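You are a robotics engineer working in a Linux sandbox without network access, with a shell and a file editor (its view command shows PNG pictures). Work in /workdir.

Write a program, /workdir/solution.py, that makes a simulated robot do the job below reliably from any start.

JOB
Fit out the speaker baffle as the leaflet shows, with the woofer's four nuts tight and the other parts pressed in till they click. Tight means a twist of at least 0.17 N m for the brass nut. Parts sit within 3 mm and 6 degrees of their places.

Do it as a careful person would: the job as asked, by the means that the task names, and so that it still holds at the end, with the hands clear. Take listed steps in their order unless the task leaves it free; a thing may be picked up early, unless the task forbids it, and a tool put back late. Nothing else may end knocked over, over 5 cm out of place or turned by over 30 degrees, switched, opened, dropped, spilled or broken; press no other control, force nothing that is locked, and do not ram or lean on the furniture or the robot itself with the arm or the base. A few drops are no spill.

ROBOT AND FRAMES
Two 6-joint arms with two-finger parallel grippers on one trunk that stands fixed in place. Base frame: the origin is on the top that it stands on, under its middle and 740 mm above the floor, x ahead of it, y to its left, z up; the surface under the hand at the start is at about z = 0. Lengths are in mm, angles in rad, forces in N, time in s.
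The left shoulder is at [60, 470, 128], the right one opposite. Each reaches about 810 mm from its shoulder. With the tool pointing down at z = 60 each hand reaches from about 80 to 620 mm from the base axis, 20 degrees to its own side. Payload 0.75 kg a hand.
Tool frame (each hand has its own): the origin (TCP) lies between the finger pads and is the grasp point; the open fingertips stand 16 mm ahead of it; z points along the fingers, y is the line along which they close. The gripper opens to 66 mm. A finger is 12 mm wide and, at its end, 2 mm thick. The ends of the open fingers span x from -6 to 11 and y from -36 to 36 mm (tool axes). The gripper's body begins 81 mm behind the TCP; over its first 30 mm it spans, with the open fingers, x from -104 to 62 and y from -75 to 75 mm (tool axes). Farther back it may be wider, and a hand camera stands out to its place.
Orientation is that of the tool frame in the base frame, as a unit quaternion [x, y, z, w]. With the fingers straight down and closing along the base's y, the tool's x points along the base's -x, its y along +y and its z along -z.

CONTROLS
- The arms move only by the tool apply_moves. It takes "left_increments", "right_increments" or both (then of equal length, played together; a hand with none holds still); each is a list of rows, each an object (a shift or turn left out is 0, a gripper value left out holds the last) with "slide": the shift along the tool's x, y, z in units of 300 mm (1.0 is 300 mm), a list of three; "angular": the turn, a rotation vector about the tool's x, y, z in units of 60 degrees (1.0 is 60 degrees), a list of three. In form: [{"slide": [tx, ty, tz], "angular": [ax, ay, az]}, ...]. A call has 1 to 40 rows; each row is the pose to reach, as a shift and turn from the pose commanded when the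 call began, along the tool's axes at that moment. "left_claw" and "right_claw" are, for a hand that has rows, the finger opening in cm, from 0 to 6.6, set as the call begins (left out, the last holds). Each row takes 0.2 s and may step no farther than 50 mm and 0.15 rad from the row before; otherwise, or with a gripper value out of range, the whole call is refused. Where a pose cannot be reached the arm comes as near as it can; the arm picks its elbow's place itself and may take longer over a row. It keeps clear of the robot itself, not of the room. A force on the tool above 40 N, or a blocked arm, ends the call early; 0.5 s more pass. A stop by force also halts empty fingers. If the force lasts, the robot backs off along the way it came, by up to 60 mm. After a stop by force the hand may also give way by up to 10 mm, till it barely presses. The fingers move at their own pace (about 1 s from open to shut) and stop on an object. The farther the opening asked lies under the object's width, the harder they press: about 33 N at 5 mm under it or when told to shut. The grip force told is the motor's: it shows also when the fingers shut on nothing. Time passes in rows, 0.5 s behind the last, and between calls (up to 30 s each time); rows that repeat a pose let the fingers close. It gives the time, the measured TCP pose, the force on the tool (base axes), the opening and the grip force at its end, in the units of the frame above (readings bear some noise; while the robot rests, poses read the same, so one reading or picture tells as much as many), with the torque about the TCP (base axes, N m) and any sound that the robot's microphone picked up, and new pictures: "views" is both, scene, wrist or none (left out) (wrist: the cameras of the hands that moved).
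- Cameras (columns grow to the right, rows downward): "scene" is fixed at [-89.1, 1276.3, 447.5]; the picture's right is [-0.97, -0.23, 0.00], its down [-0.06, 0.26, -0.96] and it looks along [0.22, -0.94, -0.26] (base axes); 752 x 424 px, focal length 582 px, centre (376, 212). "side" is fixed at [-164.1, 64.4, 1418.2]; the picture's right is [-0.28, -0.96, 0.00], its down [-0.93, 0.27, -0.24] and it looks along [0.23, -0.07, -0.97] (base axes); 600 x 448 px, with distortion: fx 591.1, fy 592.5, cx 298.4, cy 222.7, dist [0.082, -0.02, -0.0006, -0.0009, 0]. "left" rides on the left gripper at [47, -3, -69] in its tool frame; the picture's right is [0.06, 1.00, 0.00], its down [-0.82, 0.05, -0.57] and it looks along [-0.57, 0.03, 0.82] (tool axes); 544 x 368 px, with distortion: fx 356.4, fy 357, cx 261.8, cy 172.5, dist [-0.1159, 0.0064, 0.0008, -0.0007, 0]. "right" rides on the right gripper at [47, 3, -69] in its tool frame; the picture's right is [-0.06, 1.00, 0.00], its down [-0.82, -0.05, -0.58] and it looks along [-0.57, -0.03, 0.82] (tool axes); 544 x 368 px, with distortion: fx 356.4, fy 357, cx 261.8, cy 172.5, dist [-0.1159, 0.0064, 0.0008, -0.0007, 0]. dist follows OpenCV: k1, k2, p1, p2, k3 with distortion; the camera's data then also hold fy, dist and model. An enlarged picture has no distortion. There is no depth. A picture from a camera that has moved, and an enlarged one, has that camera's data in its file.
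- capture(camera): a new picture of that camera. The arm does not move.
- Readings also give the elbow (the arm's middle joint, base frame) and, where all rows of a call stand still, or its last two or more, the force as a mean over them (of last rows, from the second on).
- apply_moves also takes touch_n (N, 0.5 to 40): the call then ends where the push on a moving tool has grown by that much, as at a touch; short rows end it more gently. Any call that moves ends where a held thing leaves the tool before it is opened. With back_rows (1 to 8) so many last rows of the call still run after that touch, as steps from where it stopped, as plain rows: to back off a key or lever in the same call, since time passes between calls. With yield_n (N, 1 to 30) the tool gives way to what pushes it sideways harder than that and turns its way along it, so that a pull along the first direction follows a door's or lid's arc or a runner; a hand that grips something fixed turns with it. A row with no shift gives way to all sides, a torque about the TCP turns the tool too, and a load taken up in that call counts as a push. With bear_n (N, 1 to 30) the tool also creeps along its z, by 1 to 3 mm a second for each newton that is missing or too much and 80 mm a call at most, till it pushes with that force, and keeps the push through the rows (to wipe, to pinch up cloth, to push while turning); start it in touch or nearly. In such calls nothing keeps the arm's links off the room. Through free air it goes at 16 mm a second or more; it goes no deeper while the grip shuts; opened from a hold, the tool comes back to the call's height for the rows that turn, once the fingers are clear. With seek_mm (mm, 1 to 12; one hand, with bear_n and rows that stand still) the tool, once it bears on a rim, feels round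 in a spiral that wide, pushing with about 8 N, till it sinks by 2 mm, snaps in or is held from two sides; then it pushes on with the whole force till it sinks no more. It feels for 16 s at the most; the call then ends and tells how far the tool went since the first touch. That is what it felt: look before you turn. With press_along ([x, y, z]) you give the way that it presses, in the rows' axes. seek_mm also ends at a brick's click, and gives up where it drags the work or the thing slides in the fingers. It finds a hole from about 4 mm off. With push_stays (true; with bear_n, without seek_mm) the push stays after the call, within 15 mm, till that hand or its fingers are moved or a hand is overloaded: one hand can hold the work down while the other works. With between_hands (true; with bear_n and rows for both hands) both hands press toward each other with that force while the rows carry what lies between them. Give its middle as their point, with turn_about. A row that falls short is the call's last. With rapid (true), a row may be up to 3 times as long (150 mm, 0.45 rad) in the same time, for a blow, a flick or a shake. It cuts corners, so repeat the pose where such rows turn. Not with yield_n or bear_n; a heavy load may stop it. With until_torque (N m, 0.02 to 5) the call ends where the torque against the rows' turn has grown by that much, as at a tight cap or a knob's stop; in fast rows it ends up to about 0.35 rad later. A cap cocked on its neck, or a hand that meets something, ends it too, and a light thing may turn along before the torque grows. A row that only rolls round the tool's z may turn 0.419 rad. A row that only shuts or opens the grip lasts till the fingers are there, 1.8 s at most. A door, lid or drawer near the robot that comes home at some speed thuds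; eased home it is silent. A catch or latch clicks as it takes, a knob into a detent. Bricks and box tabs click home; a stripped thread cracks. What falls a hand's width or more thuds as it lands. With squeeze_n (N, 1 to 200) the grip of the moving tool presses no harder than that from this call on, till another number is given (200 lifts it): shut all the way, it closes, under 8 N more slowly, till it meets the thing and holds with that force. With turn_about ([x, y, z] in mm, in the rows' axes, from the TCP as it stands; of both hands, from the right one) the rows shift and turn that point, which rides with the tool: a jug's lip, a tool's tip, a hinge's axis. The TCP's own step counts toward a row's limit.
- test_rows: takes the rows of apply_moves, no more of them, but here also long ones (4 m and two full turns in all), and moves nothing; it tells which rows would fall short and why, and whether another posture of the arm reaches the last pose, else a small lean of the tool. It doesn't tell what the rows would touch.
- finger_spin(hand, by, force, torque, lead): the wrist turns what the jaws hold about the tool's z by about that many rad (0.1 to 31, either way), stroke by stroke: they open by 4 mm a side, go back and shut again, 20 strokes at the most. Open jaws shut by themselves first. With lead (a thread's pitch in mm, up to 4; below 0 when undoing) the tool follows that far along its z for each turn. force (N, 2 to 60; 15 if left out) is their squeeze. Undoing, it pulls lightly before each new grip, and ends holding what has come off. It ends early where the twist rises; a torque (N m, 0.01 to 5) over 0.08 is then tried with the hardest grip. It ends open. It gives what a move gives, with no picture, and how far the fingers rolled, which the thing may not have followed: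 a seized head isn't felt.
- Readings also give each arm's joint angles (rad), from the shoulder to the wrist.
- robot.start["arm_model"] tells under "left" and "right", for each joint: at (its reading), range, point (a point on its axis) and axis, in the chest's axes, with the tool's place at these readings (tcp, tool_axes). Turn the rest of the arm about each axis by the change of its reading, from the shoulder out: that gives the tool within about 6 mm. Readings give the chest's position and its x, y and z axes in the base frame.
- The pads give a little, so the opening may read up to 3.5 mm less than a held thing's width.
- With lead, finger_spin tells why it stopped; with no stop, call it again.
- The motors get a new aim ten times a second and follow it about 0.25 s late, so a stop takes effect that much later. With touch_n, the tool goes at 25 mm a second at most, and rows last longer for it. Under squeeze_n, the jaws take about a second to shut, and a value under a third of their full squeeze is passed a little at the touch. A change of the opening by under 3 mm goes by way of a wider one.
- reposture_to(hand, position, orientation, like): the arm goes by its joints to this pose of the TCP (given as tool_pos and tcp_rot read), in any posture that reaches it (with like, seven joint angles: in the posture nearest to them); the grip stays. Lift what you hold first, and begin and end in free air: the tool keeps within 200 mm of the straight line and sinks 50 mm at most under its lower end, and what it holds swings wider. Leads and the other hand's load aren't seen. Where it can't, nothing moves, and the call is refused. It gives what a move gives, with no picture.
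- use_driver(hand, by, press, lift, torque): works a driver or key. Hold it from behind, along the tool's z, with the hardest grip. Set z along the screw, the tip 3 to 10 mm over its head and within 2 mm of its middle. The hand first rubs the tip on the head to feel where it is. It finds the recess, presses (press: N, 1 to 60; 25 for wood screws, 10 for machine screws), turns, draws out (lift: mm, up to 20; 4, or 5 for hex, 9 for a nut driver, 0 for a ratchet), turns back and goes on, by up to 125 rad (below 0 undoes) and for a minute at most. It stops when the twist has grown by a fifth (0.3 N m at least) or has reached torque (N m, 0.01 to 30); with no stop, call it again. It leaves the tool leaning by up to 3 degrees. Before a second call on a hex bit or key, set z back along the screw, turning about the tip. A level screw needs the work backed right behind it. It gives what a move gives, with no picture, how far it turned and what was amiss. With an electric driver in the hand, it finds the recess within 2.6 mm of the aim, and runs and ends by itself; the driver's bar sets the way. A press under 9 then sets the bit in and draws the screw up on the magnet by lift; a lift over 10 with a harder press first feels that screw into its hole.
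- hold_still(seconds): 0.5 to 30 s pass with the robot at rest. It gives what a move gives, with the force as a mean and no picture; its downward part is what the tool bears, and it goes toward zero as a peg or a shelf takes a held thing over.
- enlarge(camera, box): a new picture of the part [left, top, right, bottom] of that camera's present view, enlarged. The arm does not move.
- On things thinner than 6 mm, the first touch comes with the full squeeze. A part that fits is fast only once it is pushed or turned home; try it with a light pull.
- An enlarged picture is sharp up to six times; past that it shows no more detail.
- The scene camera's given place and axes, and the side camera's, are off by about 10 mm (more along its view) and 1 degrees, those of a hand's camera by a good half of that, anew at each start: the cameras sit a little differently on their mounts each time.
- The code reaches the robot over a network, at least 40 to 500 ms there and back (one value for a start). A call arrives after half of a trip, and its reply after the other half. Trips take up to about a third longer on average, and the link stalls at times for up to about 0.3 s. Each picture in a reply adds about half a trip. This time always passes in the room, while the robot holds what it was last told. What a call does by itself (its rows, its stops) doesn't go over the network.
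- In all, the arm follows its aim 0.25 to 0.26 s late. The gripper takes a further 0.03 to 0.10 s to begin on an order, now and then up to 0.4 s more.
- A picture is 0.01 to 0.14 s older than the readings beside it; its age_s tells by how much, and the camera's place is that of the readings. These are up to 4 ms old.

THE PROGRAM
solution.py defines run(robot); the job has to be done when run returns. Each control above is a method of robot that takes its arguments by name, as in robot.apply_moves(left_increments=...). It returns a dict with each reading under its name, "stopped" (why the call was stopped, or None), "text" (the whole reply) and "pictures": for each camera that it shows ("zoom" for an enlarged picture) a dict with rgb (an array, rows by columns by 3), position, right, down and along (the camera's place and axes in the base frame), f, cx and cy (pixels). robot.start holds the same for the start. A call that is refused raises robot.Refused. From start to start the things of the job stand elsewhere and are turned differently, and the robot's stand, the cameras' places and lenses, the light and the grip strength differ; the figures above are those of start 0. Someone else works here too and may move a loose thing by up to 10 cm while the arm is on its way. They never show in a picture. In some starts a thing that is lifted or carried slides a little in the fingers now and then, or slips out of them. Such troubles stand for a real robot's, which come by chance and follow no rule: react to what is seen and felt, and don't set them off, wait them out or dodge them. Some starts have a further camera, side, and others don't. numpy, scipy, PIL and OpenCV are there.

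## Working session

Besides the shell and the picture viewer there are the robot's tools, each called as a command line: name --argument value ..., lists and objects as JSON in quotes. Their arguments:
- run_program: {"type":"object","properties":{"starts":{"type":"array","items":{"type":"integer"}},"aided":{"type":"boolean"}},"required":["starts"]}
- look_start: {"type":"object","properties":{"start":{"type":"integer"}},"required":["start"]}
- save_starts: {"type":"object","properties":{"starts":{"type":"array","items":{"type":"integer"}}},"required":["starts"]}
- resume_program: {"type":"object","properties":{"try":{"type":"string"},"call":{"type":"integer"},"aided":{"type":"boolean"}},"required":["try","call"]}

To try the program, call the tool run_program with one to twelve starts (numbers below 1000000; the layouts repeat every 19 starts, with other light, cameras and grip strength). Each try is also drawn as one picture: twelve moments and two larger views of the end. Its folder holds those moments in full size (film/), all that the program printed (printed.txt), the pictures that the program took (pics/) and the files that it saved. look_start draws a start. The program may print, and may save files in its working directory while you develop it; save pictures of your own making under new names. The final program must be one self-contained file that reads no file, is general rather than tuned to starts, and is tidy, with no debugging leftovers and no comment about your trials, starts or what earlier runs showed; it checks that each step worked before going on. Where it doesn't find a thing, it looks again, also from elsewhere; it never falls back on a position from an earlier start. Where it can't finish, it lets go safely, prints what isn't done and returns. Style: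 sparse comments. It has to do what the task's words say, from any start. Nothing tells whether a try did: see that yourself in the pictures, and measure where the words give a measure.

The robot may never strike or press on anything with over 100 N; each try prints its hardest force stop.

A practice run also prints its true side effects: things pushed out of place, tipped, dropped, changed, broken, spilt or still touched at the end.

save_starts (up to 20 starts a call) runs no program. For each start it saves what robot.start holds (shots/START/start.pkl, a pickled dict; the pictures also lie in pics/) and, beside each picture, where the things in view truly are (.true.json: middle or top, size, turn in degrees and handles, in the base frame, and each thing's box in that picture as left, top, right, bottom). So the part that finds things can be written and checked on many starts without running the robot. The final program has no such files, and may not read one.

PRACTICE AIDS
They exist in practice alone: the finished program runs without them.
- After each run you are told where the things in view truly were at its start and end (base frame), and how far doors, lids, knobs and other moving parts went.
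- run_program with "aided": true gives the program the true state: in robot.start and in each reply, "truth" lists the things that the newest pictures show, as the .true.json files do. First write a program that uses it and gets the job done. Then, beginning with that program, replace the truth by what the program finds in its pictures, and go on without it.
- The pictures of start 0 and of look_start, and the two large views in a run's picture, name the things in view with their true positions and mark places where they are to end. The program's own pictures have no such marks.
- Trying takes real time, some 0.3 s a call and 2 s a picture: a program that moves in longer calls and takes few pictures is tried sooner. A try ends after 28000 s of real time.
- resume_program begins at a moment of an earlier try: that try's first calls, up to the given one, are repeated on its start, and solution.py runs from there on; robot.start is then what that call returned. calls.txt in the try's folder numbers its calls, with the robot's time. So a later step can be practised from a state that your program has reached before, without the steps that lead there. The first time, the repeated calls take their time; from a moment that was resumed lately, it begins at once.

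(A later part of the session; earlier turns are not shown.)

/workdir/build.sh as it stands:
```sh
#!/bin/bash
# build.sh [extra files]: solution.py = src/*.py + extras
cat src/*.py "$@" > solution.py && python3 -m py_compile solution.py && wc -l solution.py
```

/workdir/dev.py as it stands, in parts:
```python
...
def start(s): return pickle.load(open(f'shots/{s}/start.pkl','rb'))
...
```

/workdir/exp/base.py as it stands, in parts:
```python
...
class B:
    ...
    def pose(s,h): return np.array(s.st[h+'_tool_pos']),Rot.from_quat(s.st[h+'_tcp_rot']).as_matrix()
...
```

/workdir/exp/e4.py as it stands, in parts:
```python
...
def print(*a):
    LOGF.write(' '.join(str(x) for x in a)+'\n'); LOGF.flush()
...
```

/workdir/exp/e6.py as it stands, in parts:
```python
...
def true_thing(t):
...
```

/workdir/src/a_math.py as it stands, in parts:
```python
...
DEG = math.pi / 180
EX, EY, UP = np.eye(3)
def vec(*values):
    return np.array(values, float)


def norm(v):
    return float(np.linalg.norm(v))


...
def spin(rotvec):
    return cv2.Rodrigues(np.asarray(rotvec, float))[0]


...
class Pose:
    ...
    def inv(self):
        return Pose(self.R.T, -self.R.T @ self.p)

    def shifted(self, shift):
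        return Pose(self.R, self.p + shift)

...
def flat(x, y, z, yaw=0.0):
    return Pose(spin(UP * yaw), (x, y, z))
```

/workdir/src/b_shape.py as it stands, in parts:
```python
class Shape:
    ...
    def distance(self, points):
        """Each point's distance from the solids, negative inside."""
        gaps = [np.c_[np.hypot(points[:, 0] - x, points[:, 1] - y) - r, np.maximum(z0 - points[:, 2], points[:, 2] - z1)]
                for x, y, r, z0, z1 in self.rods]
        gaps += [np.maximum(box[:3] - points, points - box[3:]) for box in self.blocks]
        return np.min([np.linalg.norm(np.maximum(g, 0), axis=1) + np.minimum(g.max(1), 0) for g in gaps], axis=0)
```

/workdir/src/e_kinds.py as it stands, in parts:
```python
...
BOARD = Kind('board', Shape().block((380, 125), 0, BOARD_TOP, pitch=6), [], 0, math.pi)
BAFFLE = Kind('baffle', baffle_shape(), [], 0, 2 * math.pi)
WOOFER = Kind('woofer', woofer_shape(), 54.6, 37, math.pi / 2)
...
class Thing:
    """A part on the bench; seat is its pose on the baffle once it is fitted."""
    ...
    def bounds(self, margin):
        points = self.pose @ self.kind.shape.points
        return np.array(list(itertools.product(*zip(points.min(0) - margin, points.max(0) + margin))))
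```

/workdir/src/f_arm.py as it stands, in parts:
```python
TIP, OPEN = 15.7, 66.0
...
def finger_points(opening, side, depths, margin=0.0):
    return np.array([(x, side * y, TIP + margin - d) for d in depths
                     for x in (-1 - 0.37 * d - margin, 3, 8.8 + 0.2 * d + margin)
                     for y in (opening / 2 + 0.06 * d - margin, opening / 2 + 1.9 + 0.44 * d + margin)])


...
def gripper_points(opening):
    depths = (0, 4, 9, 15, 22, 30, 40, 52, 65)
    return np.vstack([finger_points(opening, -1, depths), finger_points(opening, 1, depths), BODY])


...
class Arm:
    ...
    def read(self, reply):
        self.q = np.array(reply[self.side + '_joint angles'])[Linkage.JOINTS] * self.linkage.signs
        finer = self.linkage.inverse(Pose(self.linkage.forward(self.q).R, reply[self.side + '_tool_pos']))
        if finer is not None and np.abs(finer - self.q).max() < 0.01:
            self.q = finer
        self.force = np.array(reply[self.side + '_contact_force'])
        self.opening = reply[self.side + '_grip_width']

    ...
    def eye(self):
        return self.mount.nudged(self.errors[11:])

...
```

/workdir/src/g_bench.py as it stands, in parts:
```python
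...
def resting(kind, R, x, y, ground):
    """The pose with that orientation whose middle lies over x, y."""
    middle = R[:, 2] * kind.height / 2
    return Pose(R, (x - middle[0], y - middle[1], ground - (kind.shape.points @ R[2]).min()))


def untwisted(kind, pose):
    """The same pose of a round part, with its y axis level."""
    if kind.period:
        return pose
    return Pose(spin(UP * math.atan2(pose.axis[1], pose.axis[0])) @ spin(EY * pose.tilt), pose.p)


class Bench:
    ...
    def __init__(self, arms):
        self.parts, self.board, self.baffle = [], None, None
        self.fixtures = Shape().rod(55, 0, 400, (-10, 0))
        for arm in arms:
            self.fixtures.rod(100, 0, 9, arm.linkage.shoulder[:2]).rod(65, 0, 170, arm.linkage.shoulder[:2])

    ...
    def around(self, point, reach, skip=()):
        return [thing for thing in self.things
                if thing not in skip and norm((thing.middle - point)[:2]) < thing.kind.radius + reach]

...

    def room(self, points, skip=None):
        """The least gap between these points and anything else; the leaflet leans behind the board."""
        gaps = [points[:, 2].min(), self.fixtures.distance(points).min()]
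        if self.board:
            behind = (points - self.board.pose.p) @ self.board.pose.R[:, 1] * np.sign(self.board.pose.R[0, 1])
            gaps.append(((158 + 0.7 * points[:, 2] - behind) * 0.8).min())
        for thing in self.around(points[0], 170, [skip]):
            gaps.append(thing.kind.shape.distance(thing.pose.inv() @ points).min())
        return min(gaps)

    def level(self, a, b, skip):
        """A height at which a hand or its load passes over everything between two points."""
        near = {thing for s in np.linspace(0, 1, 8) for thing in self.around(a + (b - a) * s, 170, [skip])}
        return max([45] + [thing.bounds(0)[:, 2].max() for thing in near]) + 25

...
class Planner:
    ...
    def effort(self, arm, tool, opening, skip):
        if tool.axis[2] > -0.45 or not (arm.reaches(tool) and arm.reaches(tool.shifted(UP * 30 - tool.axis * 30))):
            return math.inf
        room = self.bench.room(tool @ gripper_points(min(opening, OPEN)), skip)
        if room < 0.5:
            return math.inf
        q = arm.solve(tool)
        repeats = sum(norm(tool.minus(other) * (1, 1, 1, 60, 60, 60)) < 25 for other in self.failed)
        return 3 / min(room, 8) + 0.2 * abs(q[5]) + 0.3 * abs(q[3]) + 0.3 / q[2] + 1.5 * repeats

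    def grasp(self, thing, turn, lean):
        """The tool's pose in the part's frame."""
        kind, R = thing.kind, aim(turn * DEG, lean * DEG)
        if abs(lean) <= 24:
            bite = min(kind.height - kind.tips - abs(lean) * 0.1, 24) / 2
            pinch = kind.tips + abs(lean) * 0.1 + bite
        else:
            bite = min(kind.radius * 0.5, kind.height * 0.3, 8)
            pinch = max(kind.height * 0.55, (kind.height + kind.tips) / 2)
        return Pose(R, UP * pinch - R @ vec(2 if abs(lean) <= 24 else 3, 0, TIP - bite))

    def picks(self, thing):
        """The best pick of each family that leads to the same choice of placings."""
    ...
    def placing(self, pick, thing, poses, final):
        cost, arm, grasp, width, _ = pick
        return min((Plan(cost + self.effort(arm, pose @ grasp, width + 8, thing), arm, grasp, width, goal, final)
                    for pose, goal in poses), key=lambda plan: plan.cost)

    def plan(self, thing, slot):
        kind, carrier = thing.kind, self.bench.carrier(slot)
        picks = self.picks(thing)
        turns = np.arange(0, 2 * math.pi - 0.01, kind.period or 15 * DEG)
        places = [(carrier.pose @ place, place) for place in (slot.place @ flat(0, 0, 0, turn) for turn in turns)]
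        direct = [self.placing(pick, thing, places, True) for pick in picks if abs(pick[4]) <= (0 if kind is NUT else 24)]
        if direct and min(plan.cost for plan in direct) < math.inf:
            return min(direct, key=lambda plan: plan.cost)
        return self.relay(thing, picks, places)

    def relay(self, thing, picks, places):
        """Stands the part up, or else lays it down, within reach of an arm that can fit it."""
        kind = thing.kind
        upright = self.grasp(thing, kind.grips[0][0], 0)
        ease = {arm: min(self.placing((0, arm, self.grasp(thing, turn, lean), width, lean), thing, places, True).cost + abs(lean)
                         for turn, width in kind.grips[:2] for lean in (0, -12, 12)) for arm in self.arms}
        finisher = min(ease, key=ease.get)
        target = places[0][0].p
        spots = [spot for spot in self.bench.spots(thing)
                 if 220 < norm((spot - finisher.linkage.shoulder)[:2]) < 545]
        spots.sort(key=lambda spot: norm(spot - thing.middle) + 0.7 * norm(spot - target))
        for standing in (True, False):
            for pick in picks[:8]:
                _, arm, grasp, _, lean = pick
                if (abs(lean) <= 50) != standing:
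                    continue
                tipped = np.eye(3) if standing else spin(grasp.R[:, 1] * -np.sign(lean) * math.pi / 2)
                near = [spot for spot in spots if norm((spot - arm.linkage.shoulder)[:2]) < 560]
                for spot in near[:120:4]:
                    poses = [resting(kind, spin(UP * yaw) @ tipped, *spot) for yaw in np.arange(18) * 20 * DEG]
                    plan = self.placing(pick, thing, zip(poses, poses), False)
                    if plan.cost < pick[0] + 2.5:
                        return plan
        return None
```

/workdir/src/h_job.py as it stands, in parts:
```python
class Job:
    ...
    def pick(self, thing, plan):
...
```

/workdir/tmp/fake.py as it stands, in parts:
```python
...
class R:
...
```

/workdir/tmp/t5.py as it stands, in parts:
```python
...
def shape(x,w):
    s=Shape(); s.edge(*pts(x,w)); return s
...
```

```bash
        arm.line(arm.tool.shifted(UP * 18), 8, rest=0)

    def check_load(self, arm, view):
        kind = arm.load.kind
        fit = view.fit(kind.alone, arm.tool @ arm.held, (14, 8, 5, 4), trust_of(2, (2, 2, 3 if kind.period else 0.01)))
        log(' in hand', (arm.tool.inv() @ fit.pose).minus(arm.held) * (1, 1, 1, 57, 57, 57), (arm.tool.inv() @ fit.pose).p, fit.share, fit.count)
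        arm.load.pose, arm.held = fit.pose, arm.tool.inv() @ fit.pose

    def release(self, arm, opening):
        thing = arm.load
        if thing:
            thing.pose = untwisted(thing.kind, arm.tool @ arm.held)
        arm.grip(opening)
        arm.load = None
        arm.line(arm.tool.shifted(-arm.tool.axis * 45), 15, rest=0)

    def set_down(self, plan):
        arm = plan.arm
        self.go(arm, (plan.goal @ arm.held.inv()).shifted(UP * 20))
        self.check_load(arm, arm.look())
        goal = plan.goal @ arm.held.inv()
        arm.line(goal.shifted(-UP * 2), 5, touching=True)
        log(' set down', arm.tool.minus(goal) * (1, 1, 1, 57, 57, 57), arm.force)
        self.release(arm, plan.width + 12)

    def sight_carrier(self, view, slot, load):
        """Updates the baffle's pose so that it is exact at the slot."""
        bench, carrier = self.bench, self.bench.carrier(slot)
        point = carrier.pose @ slot.place.p
        pieces = BAFFLE.alone + [(part.kind.shape, part.seat) for part in bench.fitted if part.kind is not NUT]
        others = bench.screens(point, [bench.baffle] + [part for part in bench.fitted if part.kind is not NUT])
        rough = view.fit(pieces, bench.baffle.pose, (16, 10, 6, 4), trust_of((4, 4, 1.5), (0.4, 0.4, 1)), others)
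        bench.move_baffle(rough.pose)
        others = bench.screens(point, [carrier])
        fit = view.fit(carrier.kind.alone, carrier.pose, (4, 3), trust_of((0.7, 0.7, 0.3), (0.1, 0.1, 0.3)), others)
        exact = fit.pose @ slot.place.p
        level = flat(0, 0, 0, (fit.pose @ (carrier.seat or Pose()).inv()).yaw)
        bench.move_baffle(level.shifted(exact - level @ (carrier.seat or Pose()) @ slot.place.p))
        log(' carrier', exact - point, rough.share, rough.count, fit.share, fit.count)
        draw(view, [(carrier.kind.alone, fit.pose, others)] + ([(load.kind.alone, load.pose, ())] if load else []), 'hover' + slot.kind.name)
        return rough

    def insert(self, slot, plan):
        arm, kind = plan.arm, slot.kind
        thing, carrier = arm.load, self.bench.carrier(slot)
        planned = (carrier.pose @ plan.goal @ plan.grasp).R

        def goal(height):
            place = (carrier.pose @ plan.goal).shifted(UP * height)
            if kind.period:
                return place @ arm.held.inv()
            R = swing(planned @ arm.held.axis, UP) @ planned
            return Pose(R, place.p - R @ arm.held.p)

        def offset():
            return (arm.tool @ arm.held).p - (carrier.pose @ plan.goal).p

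        self.go(arm, goal(slot.travel + 30))
        for attempt in range(5):
            view = arm.look()
            self.check_load(arm, view)
            self.sight_carrier(view, slot, thing)
            arm.line(goal(slot.travel + 4), 8)
            if attempt == 0:
                continue
            arm.settle(goal(slot.travel + 3.5), 0.8)
            log(' hover', offset(), arm.force)
            arm.line(goal(slot.travel - 7), 2.5, touching=True, rest=2)
            log(' lowered', offset(), arm.force)
            if offset()[2] > slot.travel - 2:
                low = goal(slot.travel - 5)
                arm.follow([arm.joints(low.shifted(vec(math.cos(a), math.sin(a), 0) * min(a * 0.4, 4))) for a in np.arange(1, 20) * 0.9]
                           + [arm.joints(low)], touching=True)
                log(' wiggled', offset(), arm.force)
            if offset()[2] < slot.travel - 2:
                break
        else:
            log(' NOT ENTERED')
        finish(self, arm, slot, offset, goal)
        thing.seat = (carrier.seat or Pose()) @ plan.goal
        self.release(arm, plan.width + 8)
        self.bench.move_baffle(self.bench.baffle.pose)
        verify(self, arm, thing, slot)

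    def install(self, slot):
        seen = None
        for _ in range(8):
            loose = [part for part in self.bench.parts if part.kind is slot.kind and not part.seat]
            thing = seen or min(loose, key=lambda part: norm(part.middle - self.bench.carrier(slot).pose @ slot.place.p))
            plan = self.planner.plan(thing, slot) or Plan(0, min(self.arms, key=lambda arm: norm(arm.linkage.shoulder - thing.middle)), Pose(), 0, None, False)
            self.inspect(thing, plan.arm, (thing.pose @ plan.grasp).R if plan.goal else None)
            plan, seen = self.planner.plan(thing, slot), thing
            if plan is None:
                raise Setback('no grasp for the %s' % slot.kind.name)
            log(slot.kind.name, plan.arm.side, 'final' if plan.final else 'relay', plan.cost, 'lean', (180 - plan.grasp.tilt / DEG), 'to', plan.goal.p, 'tilt', plan.goal.tilt / DEG, 't', now())
            self.pick(thing, plan)
            if plan.final:
                return self.insert(slot, plan)
            self.set_down(plan)
E
python3 - <<'E'
s=open('/workdir/exp/dev_tail.py').read()
s+='''
_VIEWS = []
def trace(arm, view, q): _VIEWS.append(dict(i=len(_REC) - 1, side=arm.side, q=q, R=view.pose.R, p=view.pose.p, errors=arm.errors.copy(), opening=arm.opening, load=arm.load and arm.load.kind.name))
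def now(): return next(r['time'] for n, k, r in _REC[::-1] if 'time' in r)
def dump(): pickle.dump(_REC, open('log.pkl', 'wb')); pickle.dump(_VIEWS, open('views.pkl', 'wb'))
def txt(r): return ' | '.join(l for l in r['text'].split('\\n') if not l.startswith(('left', 'right', 'chest', 'time', 'truth', 'stops so far'))).replace('; the commanded pose is now the measured one', ';=')[:300]
'''
open('/workdir/exp/dev_tail.py','w').write(s)
E
cat > exp/e6.py <<'E'

NAMES = {'speaker baffle': BAFFLE, 'speaker board': BOARD, **{s.kind.name: s.kind for s in LEAFLET}}
def true_thing(t):
    k = NAMES[t['name']]; R = spin(UP * t['yaw'] * DEG) @ spin(EX * (t['tilt'] if t['tilt'] > 60 else 0) * DEG)
    th = Thing(k, untwisted(k, Pose(R, np.array(t['centre']) - R[:, 2] * k.height / 2))); return th
def nearest_truth(thing):
    c = [t for t in ROBOT.truth if NAMES.get(t['name']) is thing.kind]
    return min(c, key=lambda t: norm(thing.middle - t['centre'])) if c else None
def hint(thing, turns):
    t = nearest_truth(thing)
    log(' truth', t and (t['centre'], t['tilt'], t['yaw']))
    return [R for R in turns if abs(Pose(R).tilt / DEG - t['tilt']) < 21] or turns if t else turns
def survey(s):
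    shots = []
    for arm in s.arms:
        sg = 1 if arm.side == 'left' else -1; pics = []
        for heading, radius, lean in ((-80, 400, 12), (-48, 400, 12), (-16, 400, 12), (16, 400, 12), (85, 230, 30), (30, 230, 30), (-25, 230, 30), (-80, 230, 30)):
            a = heading * DEG * sg; R = aim(a, lean * DEG); cam = arm.linkage.shoulder * (1, 1, 0) + vec(radius * math.cos(a), radius * math.sin(a), 330)
            s.go(arm, Pose(R, cam - R @ arm.eye.p)); pics.append((arm.q, s.robot.capture(camera=arm.side)['pictures'][arm.side]))
        c = []
        for yaw, lean, d in itertools.product(np.arange(0, 360, 30) * DEG, vec(-25, -5, 15, 35) * DEG, (240, 320)):
            T = arm.viewpoint(s.bench.baffle.pose @ vec(-10, 0, PANEL), aim(yaw, lean), d)
            if arm.reaches(T) and arm.lowest(T) > 110 and s.bench.room(T @ gripper_points(OPEN)) > 30 and abs(arm.solve(T)[5]) < 2.2: c.append((T, arm.solve(T)))
        pick = [min(c, key=lambda v: norm(v[1] - arm.q))]
        while len(pick) < 4: pick.append(max(c, key=lambda v: min(norm((v[1] - p[1]) * (2, 2, 2, 1, 1, .5)) for p in pick)))
        for T, q in sorted(pick, key=lambda v: v[1][5]):
            s.go(arm, T); pics.append((arm.q, s.robot.capture(camera=arm.side)['pictures'][arm.side]))
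        arm.find_fingers([p for _, p in pics])
        for q, p in pics[:2] + pics[8:]:
            v = arm.view(p, q); B = s.bench.baffle.pose
            if not v.sees(v.pixels(B.p), 20): continue
            P = v.slide(BAFFLE.shape, [B.nudged(vec(0, 0, dz, 0, 0, a * DEG)) for a in range(-6, 7, 2) for dz in (-8, 0, 8)], 50, 2.5)
            f = max((v.fit(BAFFLE.alone, p_, (12, 8, 5, 3, 3), trust_of(30, 4)) for p_ in P[:3]), key=lambda f: f.share)
            if f.share > 0.5 and f.count > 200: shots.append(sight_of(arm, q, v, f))
    t0 = s.bench.baffle.pose; s.bench.baffle.pose = calibrate(s.arms, shots, t0); log('baffle', len(shots), s.bench.baffle.pose.minus(t0) * (1, 1, 1, 57, 57, 57), now())
    for a in s.arms: log(a.side, a.errors[:3], a.errors[3:11] / DEG, a.errors[11:14], a.errors[14:] / DEG)
    _VIEWS.append({a.side: a.errors for a in s.arms})
def finish(s, arm, slot, offset, goal):
    def state(tag, r): log('  ', tag, 't', r['time'], offset(), 'F', arm.force, 'Mz', r[arm.side + '_moment'][2], 'w', arm.opening, r[arm.side + '_finger_force'], 'q5', arm.q[5], txt(r))
    if slot.kind is not NUT:
        arm.line(goal(-3), 3, touching=True); log('   pushed', offset(), arm.force)
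        for F in (6, 12, 20, 30):
            r = arm.press(F, 2.4); state('press %d' % F, r)
            if 'click' in r['text']: break
        return
    arm.line(goal(-3), 3, touching=True); log('   pushed', offset(), arm.force)
    nth = sum(p.kind is NUT for p in s.bench.fitted); T = arm.tool
    free = [a for a in np.arange(-2.8, 2.81, .2) if arm.reaches(T @ flat(0, 0, 0, a - arm.q[5])) and s.bench.room(T @ flat(0, 0, 0, a - arm.q[5]) @ BODY) > 5]
    lo, hi = min(free), max(free); log('   range', lo, hi, len(free))
    def peek():
        v = arm.look(); draw(v, [], 'spin'); t = nearest_truth(arm.load); b = nearest_truth(s.bench.baffle); log('    truth', t and (t['centre'], t['yaw'], t['tilt']), b and (b['centre'], b['yaw']))
    peek(); total = 0
    for i in range(9):
        q0 = arm.q[5]
        if hi - q0 > .3:
            r = arm.roll(hi - q0, 0.41, claw=0, wait=4 if i else 0, squeeze_n=(12, 20, 200, 12)[nth], until_torque=0.12); state('turn', r); total += arm.q[5] - q0
            if nth == 0: peek()
            if r['stopped']: break
        r = arm.roll(lo - arm.q[5], 0.41, claw=29, wait=2); state('back', r)
    log('   total', total); peek()
    for tq in (0.2, 0.3, 0.45, 0.7)[:2 + 2 * (nth == 3)]:
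        if hi - arm.q[5] < 1.0: arm.roll(-2, 0.41, claw=29, wait=2)
        r = arm.roll(0.9, 0.04, claw=0, wait=5, squeeze_n=200, until_torque=tq); state('tight %.2f' % tq, r); peek()
        r = arm.roll(-0.15, 0.15, claw=29, wait=3); state('relax', r)
    arm.lag = np.zeros(6)
def verify(s, arm, thing, slot):
    T = arm.viewpoint(thing.middle, arm.tool.R, 125 + 1.5 * thing.kind.radius, 12 * DEG)
    if arm.reaches(T) and s.bench.room(T @ gripper_points(OPEN)) > 5: arm.line(T, claw=OPEN, rest=2)
    v = arm.look(); s.sight_carrier(v, slot, None); t = nearest_truth(thing); b = nearest_truth(s.bench.baffle)
    f = v.fit(thing.kind.alone, thing.pose, (12, 8, 5, 3), trust_of(3, (2, 2, 2)), s.bench.screens(thing.middle, [thing]))
    log(' verify', thing.pose.inv() @ f.pose.p, f.pose.tilt / DEG, f.share, 'truth', t and (t['centre'], t['tilt'], t['yaw']), b and (b['centre'], b['yaw']))
def run(robot):
    global ROBOT
    ROBOT = robot = Spy(robot); s = Job(robot)
    T = {t['name'] + str(t['centre']): t for t in robot.start['truth'] if t['name'] in NAMES}; th = [true_thing(t) for t in T.values()]
    s.bench.baffle, s.bench.board = [next(t for t in th if t.kind is k) for k in (BAFFLE, BOARD)]; s.bench.board.pose.p[2] = 0
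    try:
        survey(s); s.bench.parts = [t for t in th if t.kind not in (BAFFLE, BOARD)]
        first = round(s.bench.board.pose.p[1]) in FIRST
        for slot in LEAFLET[:5] if first else LEAFLET[5:]:
            if now() > 520: break
            try: s.install(slot)
            except Exception as e:
                import traceback; log('FAILED', slot.kind.name, repr(e) if isinstance(e, Setback) else traceback.format_exc())
                for a in s.busy: a.grip(OPEN); a.load = None; a.line(a.raised(a.tool, 110))
        for a in list(s.busy): s.park(a)
    except Exception:
        import traceback; log(traceback.format_exc())
    dump()
FIRST = (180, -20, -170)
E
./build.sh exp/dev_tail.py exp/e6.py
cat > tmp/fake.py <<'E'
"""Kinematic stand-in for the robot: catches coding errors and shows plans, offline."""
import sys,pickle,json,glob,os,time; import numpy as np
os.makedirs('/tmp/fk',exist_ok=True); 
src=open('/workdir/solution.py').read(); G={}; os.chdir('/tmp/fk'); exec(compile(src,'solution.py','exec'),G); globals().update({k:v for k,v in G.items() if not k.startswith('__')})
def mk(s):
    d=pickle.load(open(f'/workdir/shots/{s}/start.pkl','rb')); T={}
    for f in glob.glob(f'/workdir/shots/{s}/pics/*.true.json'):
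        for t in json.load(open(f))['things']: T[t['name']+str(t['centre'])]=t
    d['truth']=list(T.values()); return d
class R:
    Refused=RuntimeError
    def __init__(s,n): s.start=mk(n)
for n in map(int,sys.argv[1:]):
    r=R(n); s=Job(r); th=[true_thing(t) for t in r.start['truth'] if t['name'] in NAMES]
    s.bench.baffle,s.bench.board=[next(t for t in th if t.kind is k) for k in (BAFFLE,BOARD)]; s.bench.board.pose.p[2]=0; s.bench.parts=[t for t in th if t.kind not in (BAFFLE,BOARD)]
    out=[]; t0=time.time()
    for slot in LEAFLET:
        loose=[p for p in s.bench.parts if p.kind is slot.kind and not p.seat]
        if not loose: continue
        thing=min(loose,key=lambda p:norm(p.middle-s.bench.carrier(slot).pose@slot.place.p)); o=slot.kind.name[:1]+slot.kind.name.split()[-1][:2]+':'
        for i in range(4):
            p=s.planner.plan(thing,slot)
            if p is None: o+='NONE'; break
            if s.outlook(p.arm,thing.middle,125+1.5*max(thing.kind.radius,thing.kind.height/2),(thing.pose@p.grasp).R) is None: o+='BLIND'
            o+=p.arm.side[0]+('%d'%round(180-p.grasp.tilt/DEG)).lstrip('0')+('' if p.cost<3.5 else '!')
            if p.final: break
            o+='(%d,%d)'%tuple(p.goal.p[:2]); thing.pose=untwisted(thing.kind,p.goal)
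        thing.seat=(s.bench.carrier(slot).seat or Pose())@(p.goal if p and p.final else slot.place); s.bench.move_baffle(s.bench.baffle.pose); out.append(o)
    print(n,' '.join(out),'%.0fs'%(time.time()-t0))
E
python3 tmp/fake.py 0 1 2 3 4 5 6 7 8 9 & python3 tmp/fake.py 10 11 12 13 14 15 16 17 18; wait
```

```text
1246 solution.py
0 wwo:l bnu:l bnu:l bnu:l bnu:l ptu:r12 ttw:r cbo:r lco:r sco:r rre:r sca:r12 lca:r 16s
1 wwo:l bnu:l50!(390,280)l bnu:l bnu:l bnu:l ptu:r ttw:r cbo:r lco:r sco:r rre:r90!(172,-252)r90!(172,-252)r90!(172,-252)r90!(172,-252) sca:r lca:r 26s
2 wwo:l bnu:l bnu:l bnu:l bnu:l ptu:r ttw:r cbo:r lco:r sco:r rre:NONE sca:r lca:NONE 15s
3 wwo:l bnu:l bnu:l bnu:l bnu:l ptu:r24 ttw:l24 cbo:l lco:r12 sco:r12 rre:r sca:r lca:r 14s
4 wwo:l bnu:l bnu:l bnu:l bnu:l ptu:r(150,-60)l ttw:r24 cbo:l12! lco:r12 sco:r12 rre:r sca:l lca:r12 17s
5 wwo:l bnu:l bnu:l bnu:l bnu:l ptu:r50!(150,-60)l ttw:r cbo:r lco:r sco:r rre:r sca:r lca:r 17s
6 wwo:l bnu:l bnu:l bnu:l12(150,260)l bnu:l ptu:r12 ttw:r cbo:r lco:r sco:r rre:r sca:r lca:r 14s
7 wwo:l bnu:l bnu:l12(430,160)l bnu:l bnu:l140!(336,324)l50!(330,300)l ptu:r50!(250,-340)r ttw:r cbo:r lco:r sco:r rre:r sca:r lca:r 17s
8 wwo:l bnu:l bnu:l bnu:l bnu:l ptu:r(150,-60)l ttw:r24 cbo:l12! lco:r12 sco:l rre:r sca:r12 lca:r12 12sTraceback (most recent call last):
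  File "/workdir/tmp/fake.py", line 15, in <module>
    s.bench.baffle,s.bench.board=[next(t for t in th if t.kind is k) for k in (BAFFLE,BOARD)]; s.bench.board.pose.p[2]=0; s.bench.parts=[t for t in th if t.kind not in (BAFFLE,BOARD)]
                                  ~~~~^^^^^^^^^^^^^^^^^^^^^^^^^^^^^^
StopIteration
Traceback (most recent call last):
  File "/workdir/tmp/fake.py", line 15, in <module>
    s.bench.baffle,s.bench.board=[next(t for t in th if t.kind is k) for k in (BAFFLE,BOARD)]; s.bench.board.pose.p[2]=0; s.bench.parts=[t for t in th if t.kind not in (BAFFLE,BOARD)]
                                  ~~~~^^^^^^^^^^^^^^^^^^^^^^^^^^^^^^
StopIteration
```

```bash
cd /workdir; python3 - <<'E'
s=open('src/g_bench.py').read()
a=s.index("    def room("); b=s.index("    def level(")
s=s[:a]+'''    def behind(self, points):
        """How far points lie beyond the board's far edge, where the leaflet and the tubs stand."""
        if not self.board:
            return np.full(len(points), -1e3)
        return (points - self.board.pose.p) @ self.board.pose.R[:, 1] * np.sign(self.board.pose.R[0, 1]) - 125

    def room(self, points, skip=None):
        """The least gap between these points and anything else."""
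        slope = self.margin + 0.7 * points[:, 2] - self.behind(points)
        gaps = [points[:, 2].min(), self.fixtures.distance(points).min(), 0.8 * slope.min()]
        for thing in self.around(points[0], 170, [skip]):
            gaps.append(thing.kind.shape.distance(thing.pose.inv() @ points).min())
        return min(gaps)

    def note_margin(self):
        """The leaflet leans back from behind the farthest part."""
        self.margin = max([30] + [self.behind(part.bounds(6)).max() for part in self.parts])

'''+s[b:]
s=s.replace("self.parts, self.board, self.baffle = [], None, None","self.parts, self.board, self.baffle, self.margin = [], None, None, 30")
s=s.replace('''        room = self.bench.room(tool @ gripper_points(min(opening, OPEN)), skip)
''','''        points = tool @ gripper_points(min(opening, OPEN))
        room = self.bench.room(points, skip)
''')
s=s.replace("        return 3 / min(room, 8) + 0.2","        overhang = max(0, self.bench.behind(points).max() + 15) / 60\n        return 3 / min(room, 8) + overhang + 0.2")
s=s.replace('''        if abs(lean) <= 24:
            bite = min(kind.height - kind.tips - abs(lean) * 0.1, 24) / 2
            pinch = kind.tips + abs(lean) * 0.1 + bite
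        else:
            bite = min(kind.radius * 0.5, kind.height * 0.3, 8)
            pinch = max(kind.height * 0.55, (kind.height + kind.tips) / 2)
        return Pose(R, UP * pinch - R @ vec(2 if abs(lean) <= 24 else 3, 0, TIP - bite))
''','''        if abs(lean) <= 24:
            bite = min(kind.height - kind.tips - abs(lean) * 0.1, 24) / 2
            return Pose(R, UP * (kind.tips + abs(lean) * 0.1 + bite) - R @ vec(2, 0, TIP - bite))
        grasp = Pose(R, UP * (kind.height * 1.2 + kind.tips) / 2.2 - R @ vec(3, 0, TIP - min(kind.height * 0.35, 9)))
        lowest = (thing.pose @ grasp @ finger_points(0, 1, [0]))[:, 2].min()
        return grasp.shifted(thing.pose.R[2] * max(0, thing.bounds(0)[:, 2].min() + 2 - lowest))
''')
s=s.replace("        upright = self.grasp(thing, kind.grips[0][0], 0)\n","")
s=s.replace("norm(spot - thing.middle) + 0.7 * norm(spot - target))","norm(spot - thing.middle) + 0.7 * norm(spot - target) + 2 * max(0, spot[0] - target[0] + 60))")
s=s.replace("        picks = self.picks(thing)\n","        self.bench.note_margin()\n        picks = self.picks(thing)\n")
s=s.replace("if plan.cost < pick[0] + 2.5:","if plan.cost < pick[0] + 3:")
open('src/g_bench.py','w').write(s)
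s=open('exp/e6.py').read()
s=s.replace("def run(robot):","""def with_board(th):
    b = next(t for t in th if t.kind is BAFFLE); w = next(t for t in th if t.kind is WOOFER)
    return th if any(t.kind is BOARD for t in th) else th + [Thing(BOARD, flat(330 if b.pose.p[0] > 300 else 280, -220 if b.pose.p[1] < -200 else b.pose.p[1], 0, -90 * DEG))]
def run(robot):""").replace("th = [true_thing(t) for t in T.values()]","th = with_board([true_thing(t) for t in T.values()])")
open('exp/e6.py','w').write(s)
s=open('tmp/fake.py').read().replace("th=[true_thing(t) for t in r.start['truth'] if t['name'] in NAMES]","th=with_board([true_thing(t) for t in r.start['truth'] if t['name'] in NAMES])").replace("p.cost<3.5","p.cost<4.5")
open('tmp/fake.py','w').write(s)
E
./build.sh exp/dev_tail.py exp/e6.py; python3 tmp/fake.py 1 2 5 7 9 10 11  & python3 tmp/fake.py 12 13 14 15 16 17 18; wait
```

```text
1258 solution.py
1 wwo:l bnu:l50!(250,240)l bnu:l bnu:l bnu:l ptu:r ttw:r cbo:r lco:r sco:r rre:r90!(172,-252)r90!(172,-252)r90!(172,-252)r90!(172,-252) sca:r lca:r 28s
2 wwo:l bnu:l bnu:l bnu:l bnu:l ptu:r ttw:r cbo:r lco:r sco:r rre:NONE sca:r lca:r128!(205,-174)r50!(190,-180)r 20s
5 wwo:l bnu:l bnu:l bnu:l bnu:l ptu:r50!(150,-60)l ttw:r cbo:r lco:r sco:r rre:r sca:r lca:r 21s
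7 wwo:l bnu:l bnu:l12!(310,180)l bnu:l bnu:l140!(316,324)l50!(310,300)l ptu:r50(250,-340)r ttw:r cbo:r lco:r sco:r rre:r sca:r lca:r 35s
9 wwo:r12 bnu:l(270,20)r bnu:l(250,40)r bnu:r bnu:l(250,40)r ptu:r ttw:r cbo:r! lco:r sco:r rre:r sca:r lca:r 37s
10 wwo:r12 bnu:r bnu:l(250,40)r bnu:l(130,60)r bnu:l(290,20)r ptu:r ttw:r cbo:r lco:r sco:r12 rre:r sca:r lca:r 36s
11 wwo:l bnu:l bnu:l bnu:l bnu:l ptu:r12 ttw:r cbo:r lco:r sco:r rre:r sca:r50!(230,-180)r lca:r12 25s
12 wwo:l12 bnu:r bnu:l bnu:l(110,60)r bnu:l(250,40)r ptu:r ttw:r cbo:r lco:r sco:r rre:r sca:r lca:r 27s
13 wwo:r12 bnu:r bnu:r bnu:l(230,40)r bnu:l(170,60)r ptu:r ttw:r cbo:r lco:r sco:r rre:r sca:r lca:r 22s
14 wwo:l bnu:r12(170,60)l bnu:l bnu:l bnu:l ptu:r ttw:r cbo:r lco:r sco:r rre:r sca:r lca:r 22s
15 wwo:r24 bnu:l(170,60)r bnu:r bnu:l(150,60)r bnu:l(290,20)r ptu:r ttw:r cbo:r lco:r sco:r rre:r sca:r65!(301,-415)r90!(301,-415)r90!(301,-415)r90!(301,-415) lca:r 43s
16 wwo:l bnu:l bnu:l bnu:l bnu:l ptu:l24 ttw:l cbo:l12 lco:r12 sco:r12 rre:r sca:r12 lca:r50!(250,-40)l 25s
17 wwo:r12 bnu:r bnu:r bnu:l(130,60)r bnu:l(290,20)r ptu:r ttw:r cbo:r lco:r rre:r sca:r90!(281,-544)r90!(281,-544)r90!(281,-544)r90!(281,-544) lca:r 37s
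18 wwo:l bnu:l bnu:l bnu:l bnu:l ptu:r50(110,-60)l ttw:r(110,-60)l cbo:l lco:l sco:l12 rre:l sca:l lca:l12 30s
```

```bash
cd /workdir; python3 - <<'E'
s=open('src/g_bench.py').read()
a=s.index("        for standing in (True, False):"); 
s=s[:a]+'''        for standing in (True, False):
            plans = []
            for pick in [pick for pick in picks if (abs(pick[4]) <= 50) == standing][:4]:
                _, arm, grasp, _, lean = pick
                tipped = np.eye(3) if standing else spin(grasp.R[:, 1] * -np.sign(lean) * math.pi / 2)
                near = [spot for spot in spots if norm((spot - arm.linkage.shoulder)[:2]) < 560]
                for rank, spot in enumerate(near[:120:8]):
                    poses = [resting(kind, spin(UP * yaw) @ tipped, *spot) for yaw in np.arange(12) * 30 * DEG]
                    if not standing:
                        poses = [pose for pose in poses if self.raisable(arm, thing, pose)]
                    if poses:
                        plan = self.placing(pick, thing, zip(poses, poses), False)
                        plans.append(plan._replace(cost=plan.cost + 0.1 * rank))
                        if plan.cost < pick[0] + 1.3:
                            break
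            if plans and min(plan.cost for plan in plans) < math.inf:
                return min(plans, key=lambda plan: plan.cost)
        return None

    def raisable(self, arm, thing, pose):
        """Whether a part laid down like this can be stood up from there."""
        laid = Thing(thing.kind, untwisted(thing.kind, pose))
        for turn, width in thing.kind.grips:
            tool = laid.pose @ self.grasp(laid, turn, -50)
            if abs(tool.R[2, 1]) < 0.12 and self.effort(arm, tool, width + 14, thing) < 3.5:
                return True
        return False
'''
open('src/g_bench.py','w').write(s)
s=open('tmp/fake.py').read()
s=s.replace("            if p is None:","            if os.environ.get('K')==slot.kind.name: print([(round(k[0],1),k[1].side,k[3],k[4]) for k in s.planner.picks(thing)],thing.pose.R.round(1),thing.pose.p)\n            if p is None:")
open('tmp/fake.py','w').write(s)
E
./build.sh exp/dev_tail.py exp/e6.py; K=resistor python3 tmp/fake.py 1 2 7 & python3 tmp/fake.py 15 17; wait
```

```text
1272 solution.py
15 wwo:r24 bnu:l(170,60)r bnu:r bnu:l(150,60)r bnu:l(290,20)r ptu:r ttw:r cbo:r lco:r sco:r rre:r sca:r65!(296,-409)r40!(290,-420)r lca:r 42s
17 wwo:r12 bnu:r bnu:r bnu:l(130,60)r bnu:l(290,20)r ptu:r ttw:r cbo:r lco:r rre:r sca:r90!(276,-550)r40!(270,-540)r lca:r 42s
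[(np.float64(5.1), 'right', 40, 90), (np.float64(5.1), 'right', 40, 128), (np.float64(5.5), 'right', 40, -90), (np.float64(6.8), 'right', 40, 65)] [[ 0.4  0.  -0.9]
 [-0.9  0.  -0.4]
 [ 0.   1.   0. ]] [ 188.9 -320.9    6. ]
[(np.float64(5.1), 'right', 40, 90), (np.float64(5.2), 'right', 40, 128), (np.float64(5.5), 'right', 40, 65), (np.float64(5.5), 'right', 40, -90), (np.float64(5.6), 'right', 40, -65), (np.float64(5.6), 'right', 40, -50), (np.float64(5.7), 'right', 40, -128), (np.float64(5.9), 'right', 40, 50)] [[ 0.5  0.  -0.9]
 [-0.9  0.  -0.5]
 [ 0.   1.   0. ]] [ 176.5 -256.2    6. ]
[(np.float64(0.7), 'right', 12, 0), (np.float64(1.4), 'right', 12, 12), (np.float64(1.6), 'right', 12, -12), (np.float64(1.9), 'right', 40, 0), (np.float64(2.6), 'right', 40, 12), (np.float64(2.9), 'right', 40, -12), (np.float64(3.4), 'right', 40, 24), (np.float64(3.8), 'right', 40, -24), (np.float64(4.4), 'right', 40, 40), (np.float64(5.0), 'right', 40, -40), (np.float64(5.1), 'right', 40, -50)] [[ 0.9 -0.5  0. ]
 [ 0.5  0.9  0. ]
 [ 0.   0.   1. ]] [ 170. -260.    0.]
1 wwo:l bnu:l50!(250,240)l bnu:l bnu:l bnu:l ptu:r ttw:r cbo:r lco:r sco:r rre:r90!(176,-256)r50!(170,-260)r sca:r lca:r 26s
[] [[-0.9  0.  -0.5]
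 [-0.5 -0.   0.9]
 [ 0.   1.   0. ]] [ 166.5 -375.6    6. ]
2 wwo:l bnu:l bnu:l bnu:l bnu:l ptu:r ttw:r cbo:r lco:r sco:r rre:NONE sca:r lca:r90!(204,-171)r50!(190,-180)r 28s
[(np.float64(0.7), 'right', 12, 0), (np.float64(1.5), 'right', 12, 12), (np.float64(1.7), 'right', 12, -12), (np.float64(1.7), 'right', 40, 0), (np.float64(2.5), 'right', 40, 12), (np.float64(2.6), 'right', 40, -12), (np.float64(2.6), 'left', 40, -12), (np.float64(3.3), 'right', 40, 24), (np.float64(3.3), 'left', 40, -24), (np.float64(3.7), 'right', 40, -24), (np.float64(3.8), 'left', 40, 24), (np.float64(4.3), 'right', 40, 40), (np.float64(4.6), 'left', 40, -40), (np.float64(4.8), 'left', 40, 40)] [[-0.9  0.3  0. ]
 [-0.3 -0.9  0. ]
 [ 0.   0.   1. ]] [ 165.  -126.     0.5]
7 wwo:l bnu:l bnu:l12!(310,180)l bnu:l bnu:l128!(314,312)l50!(310,300)l ptu:r50(250,-340)r ttw:r cbo:r lco:r sco:r rre:r sca:r lca:r 41s
```

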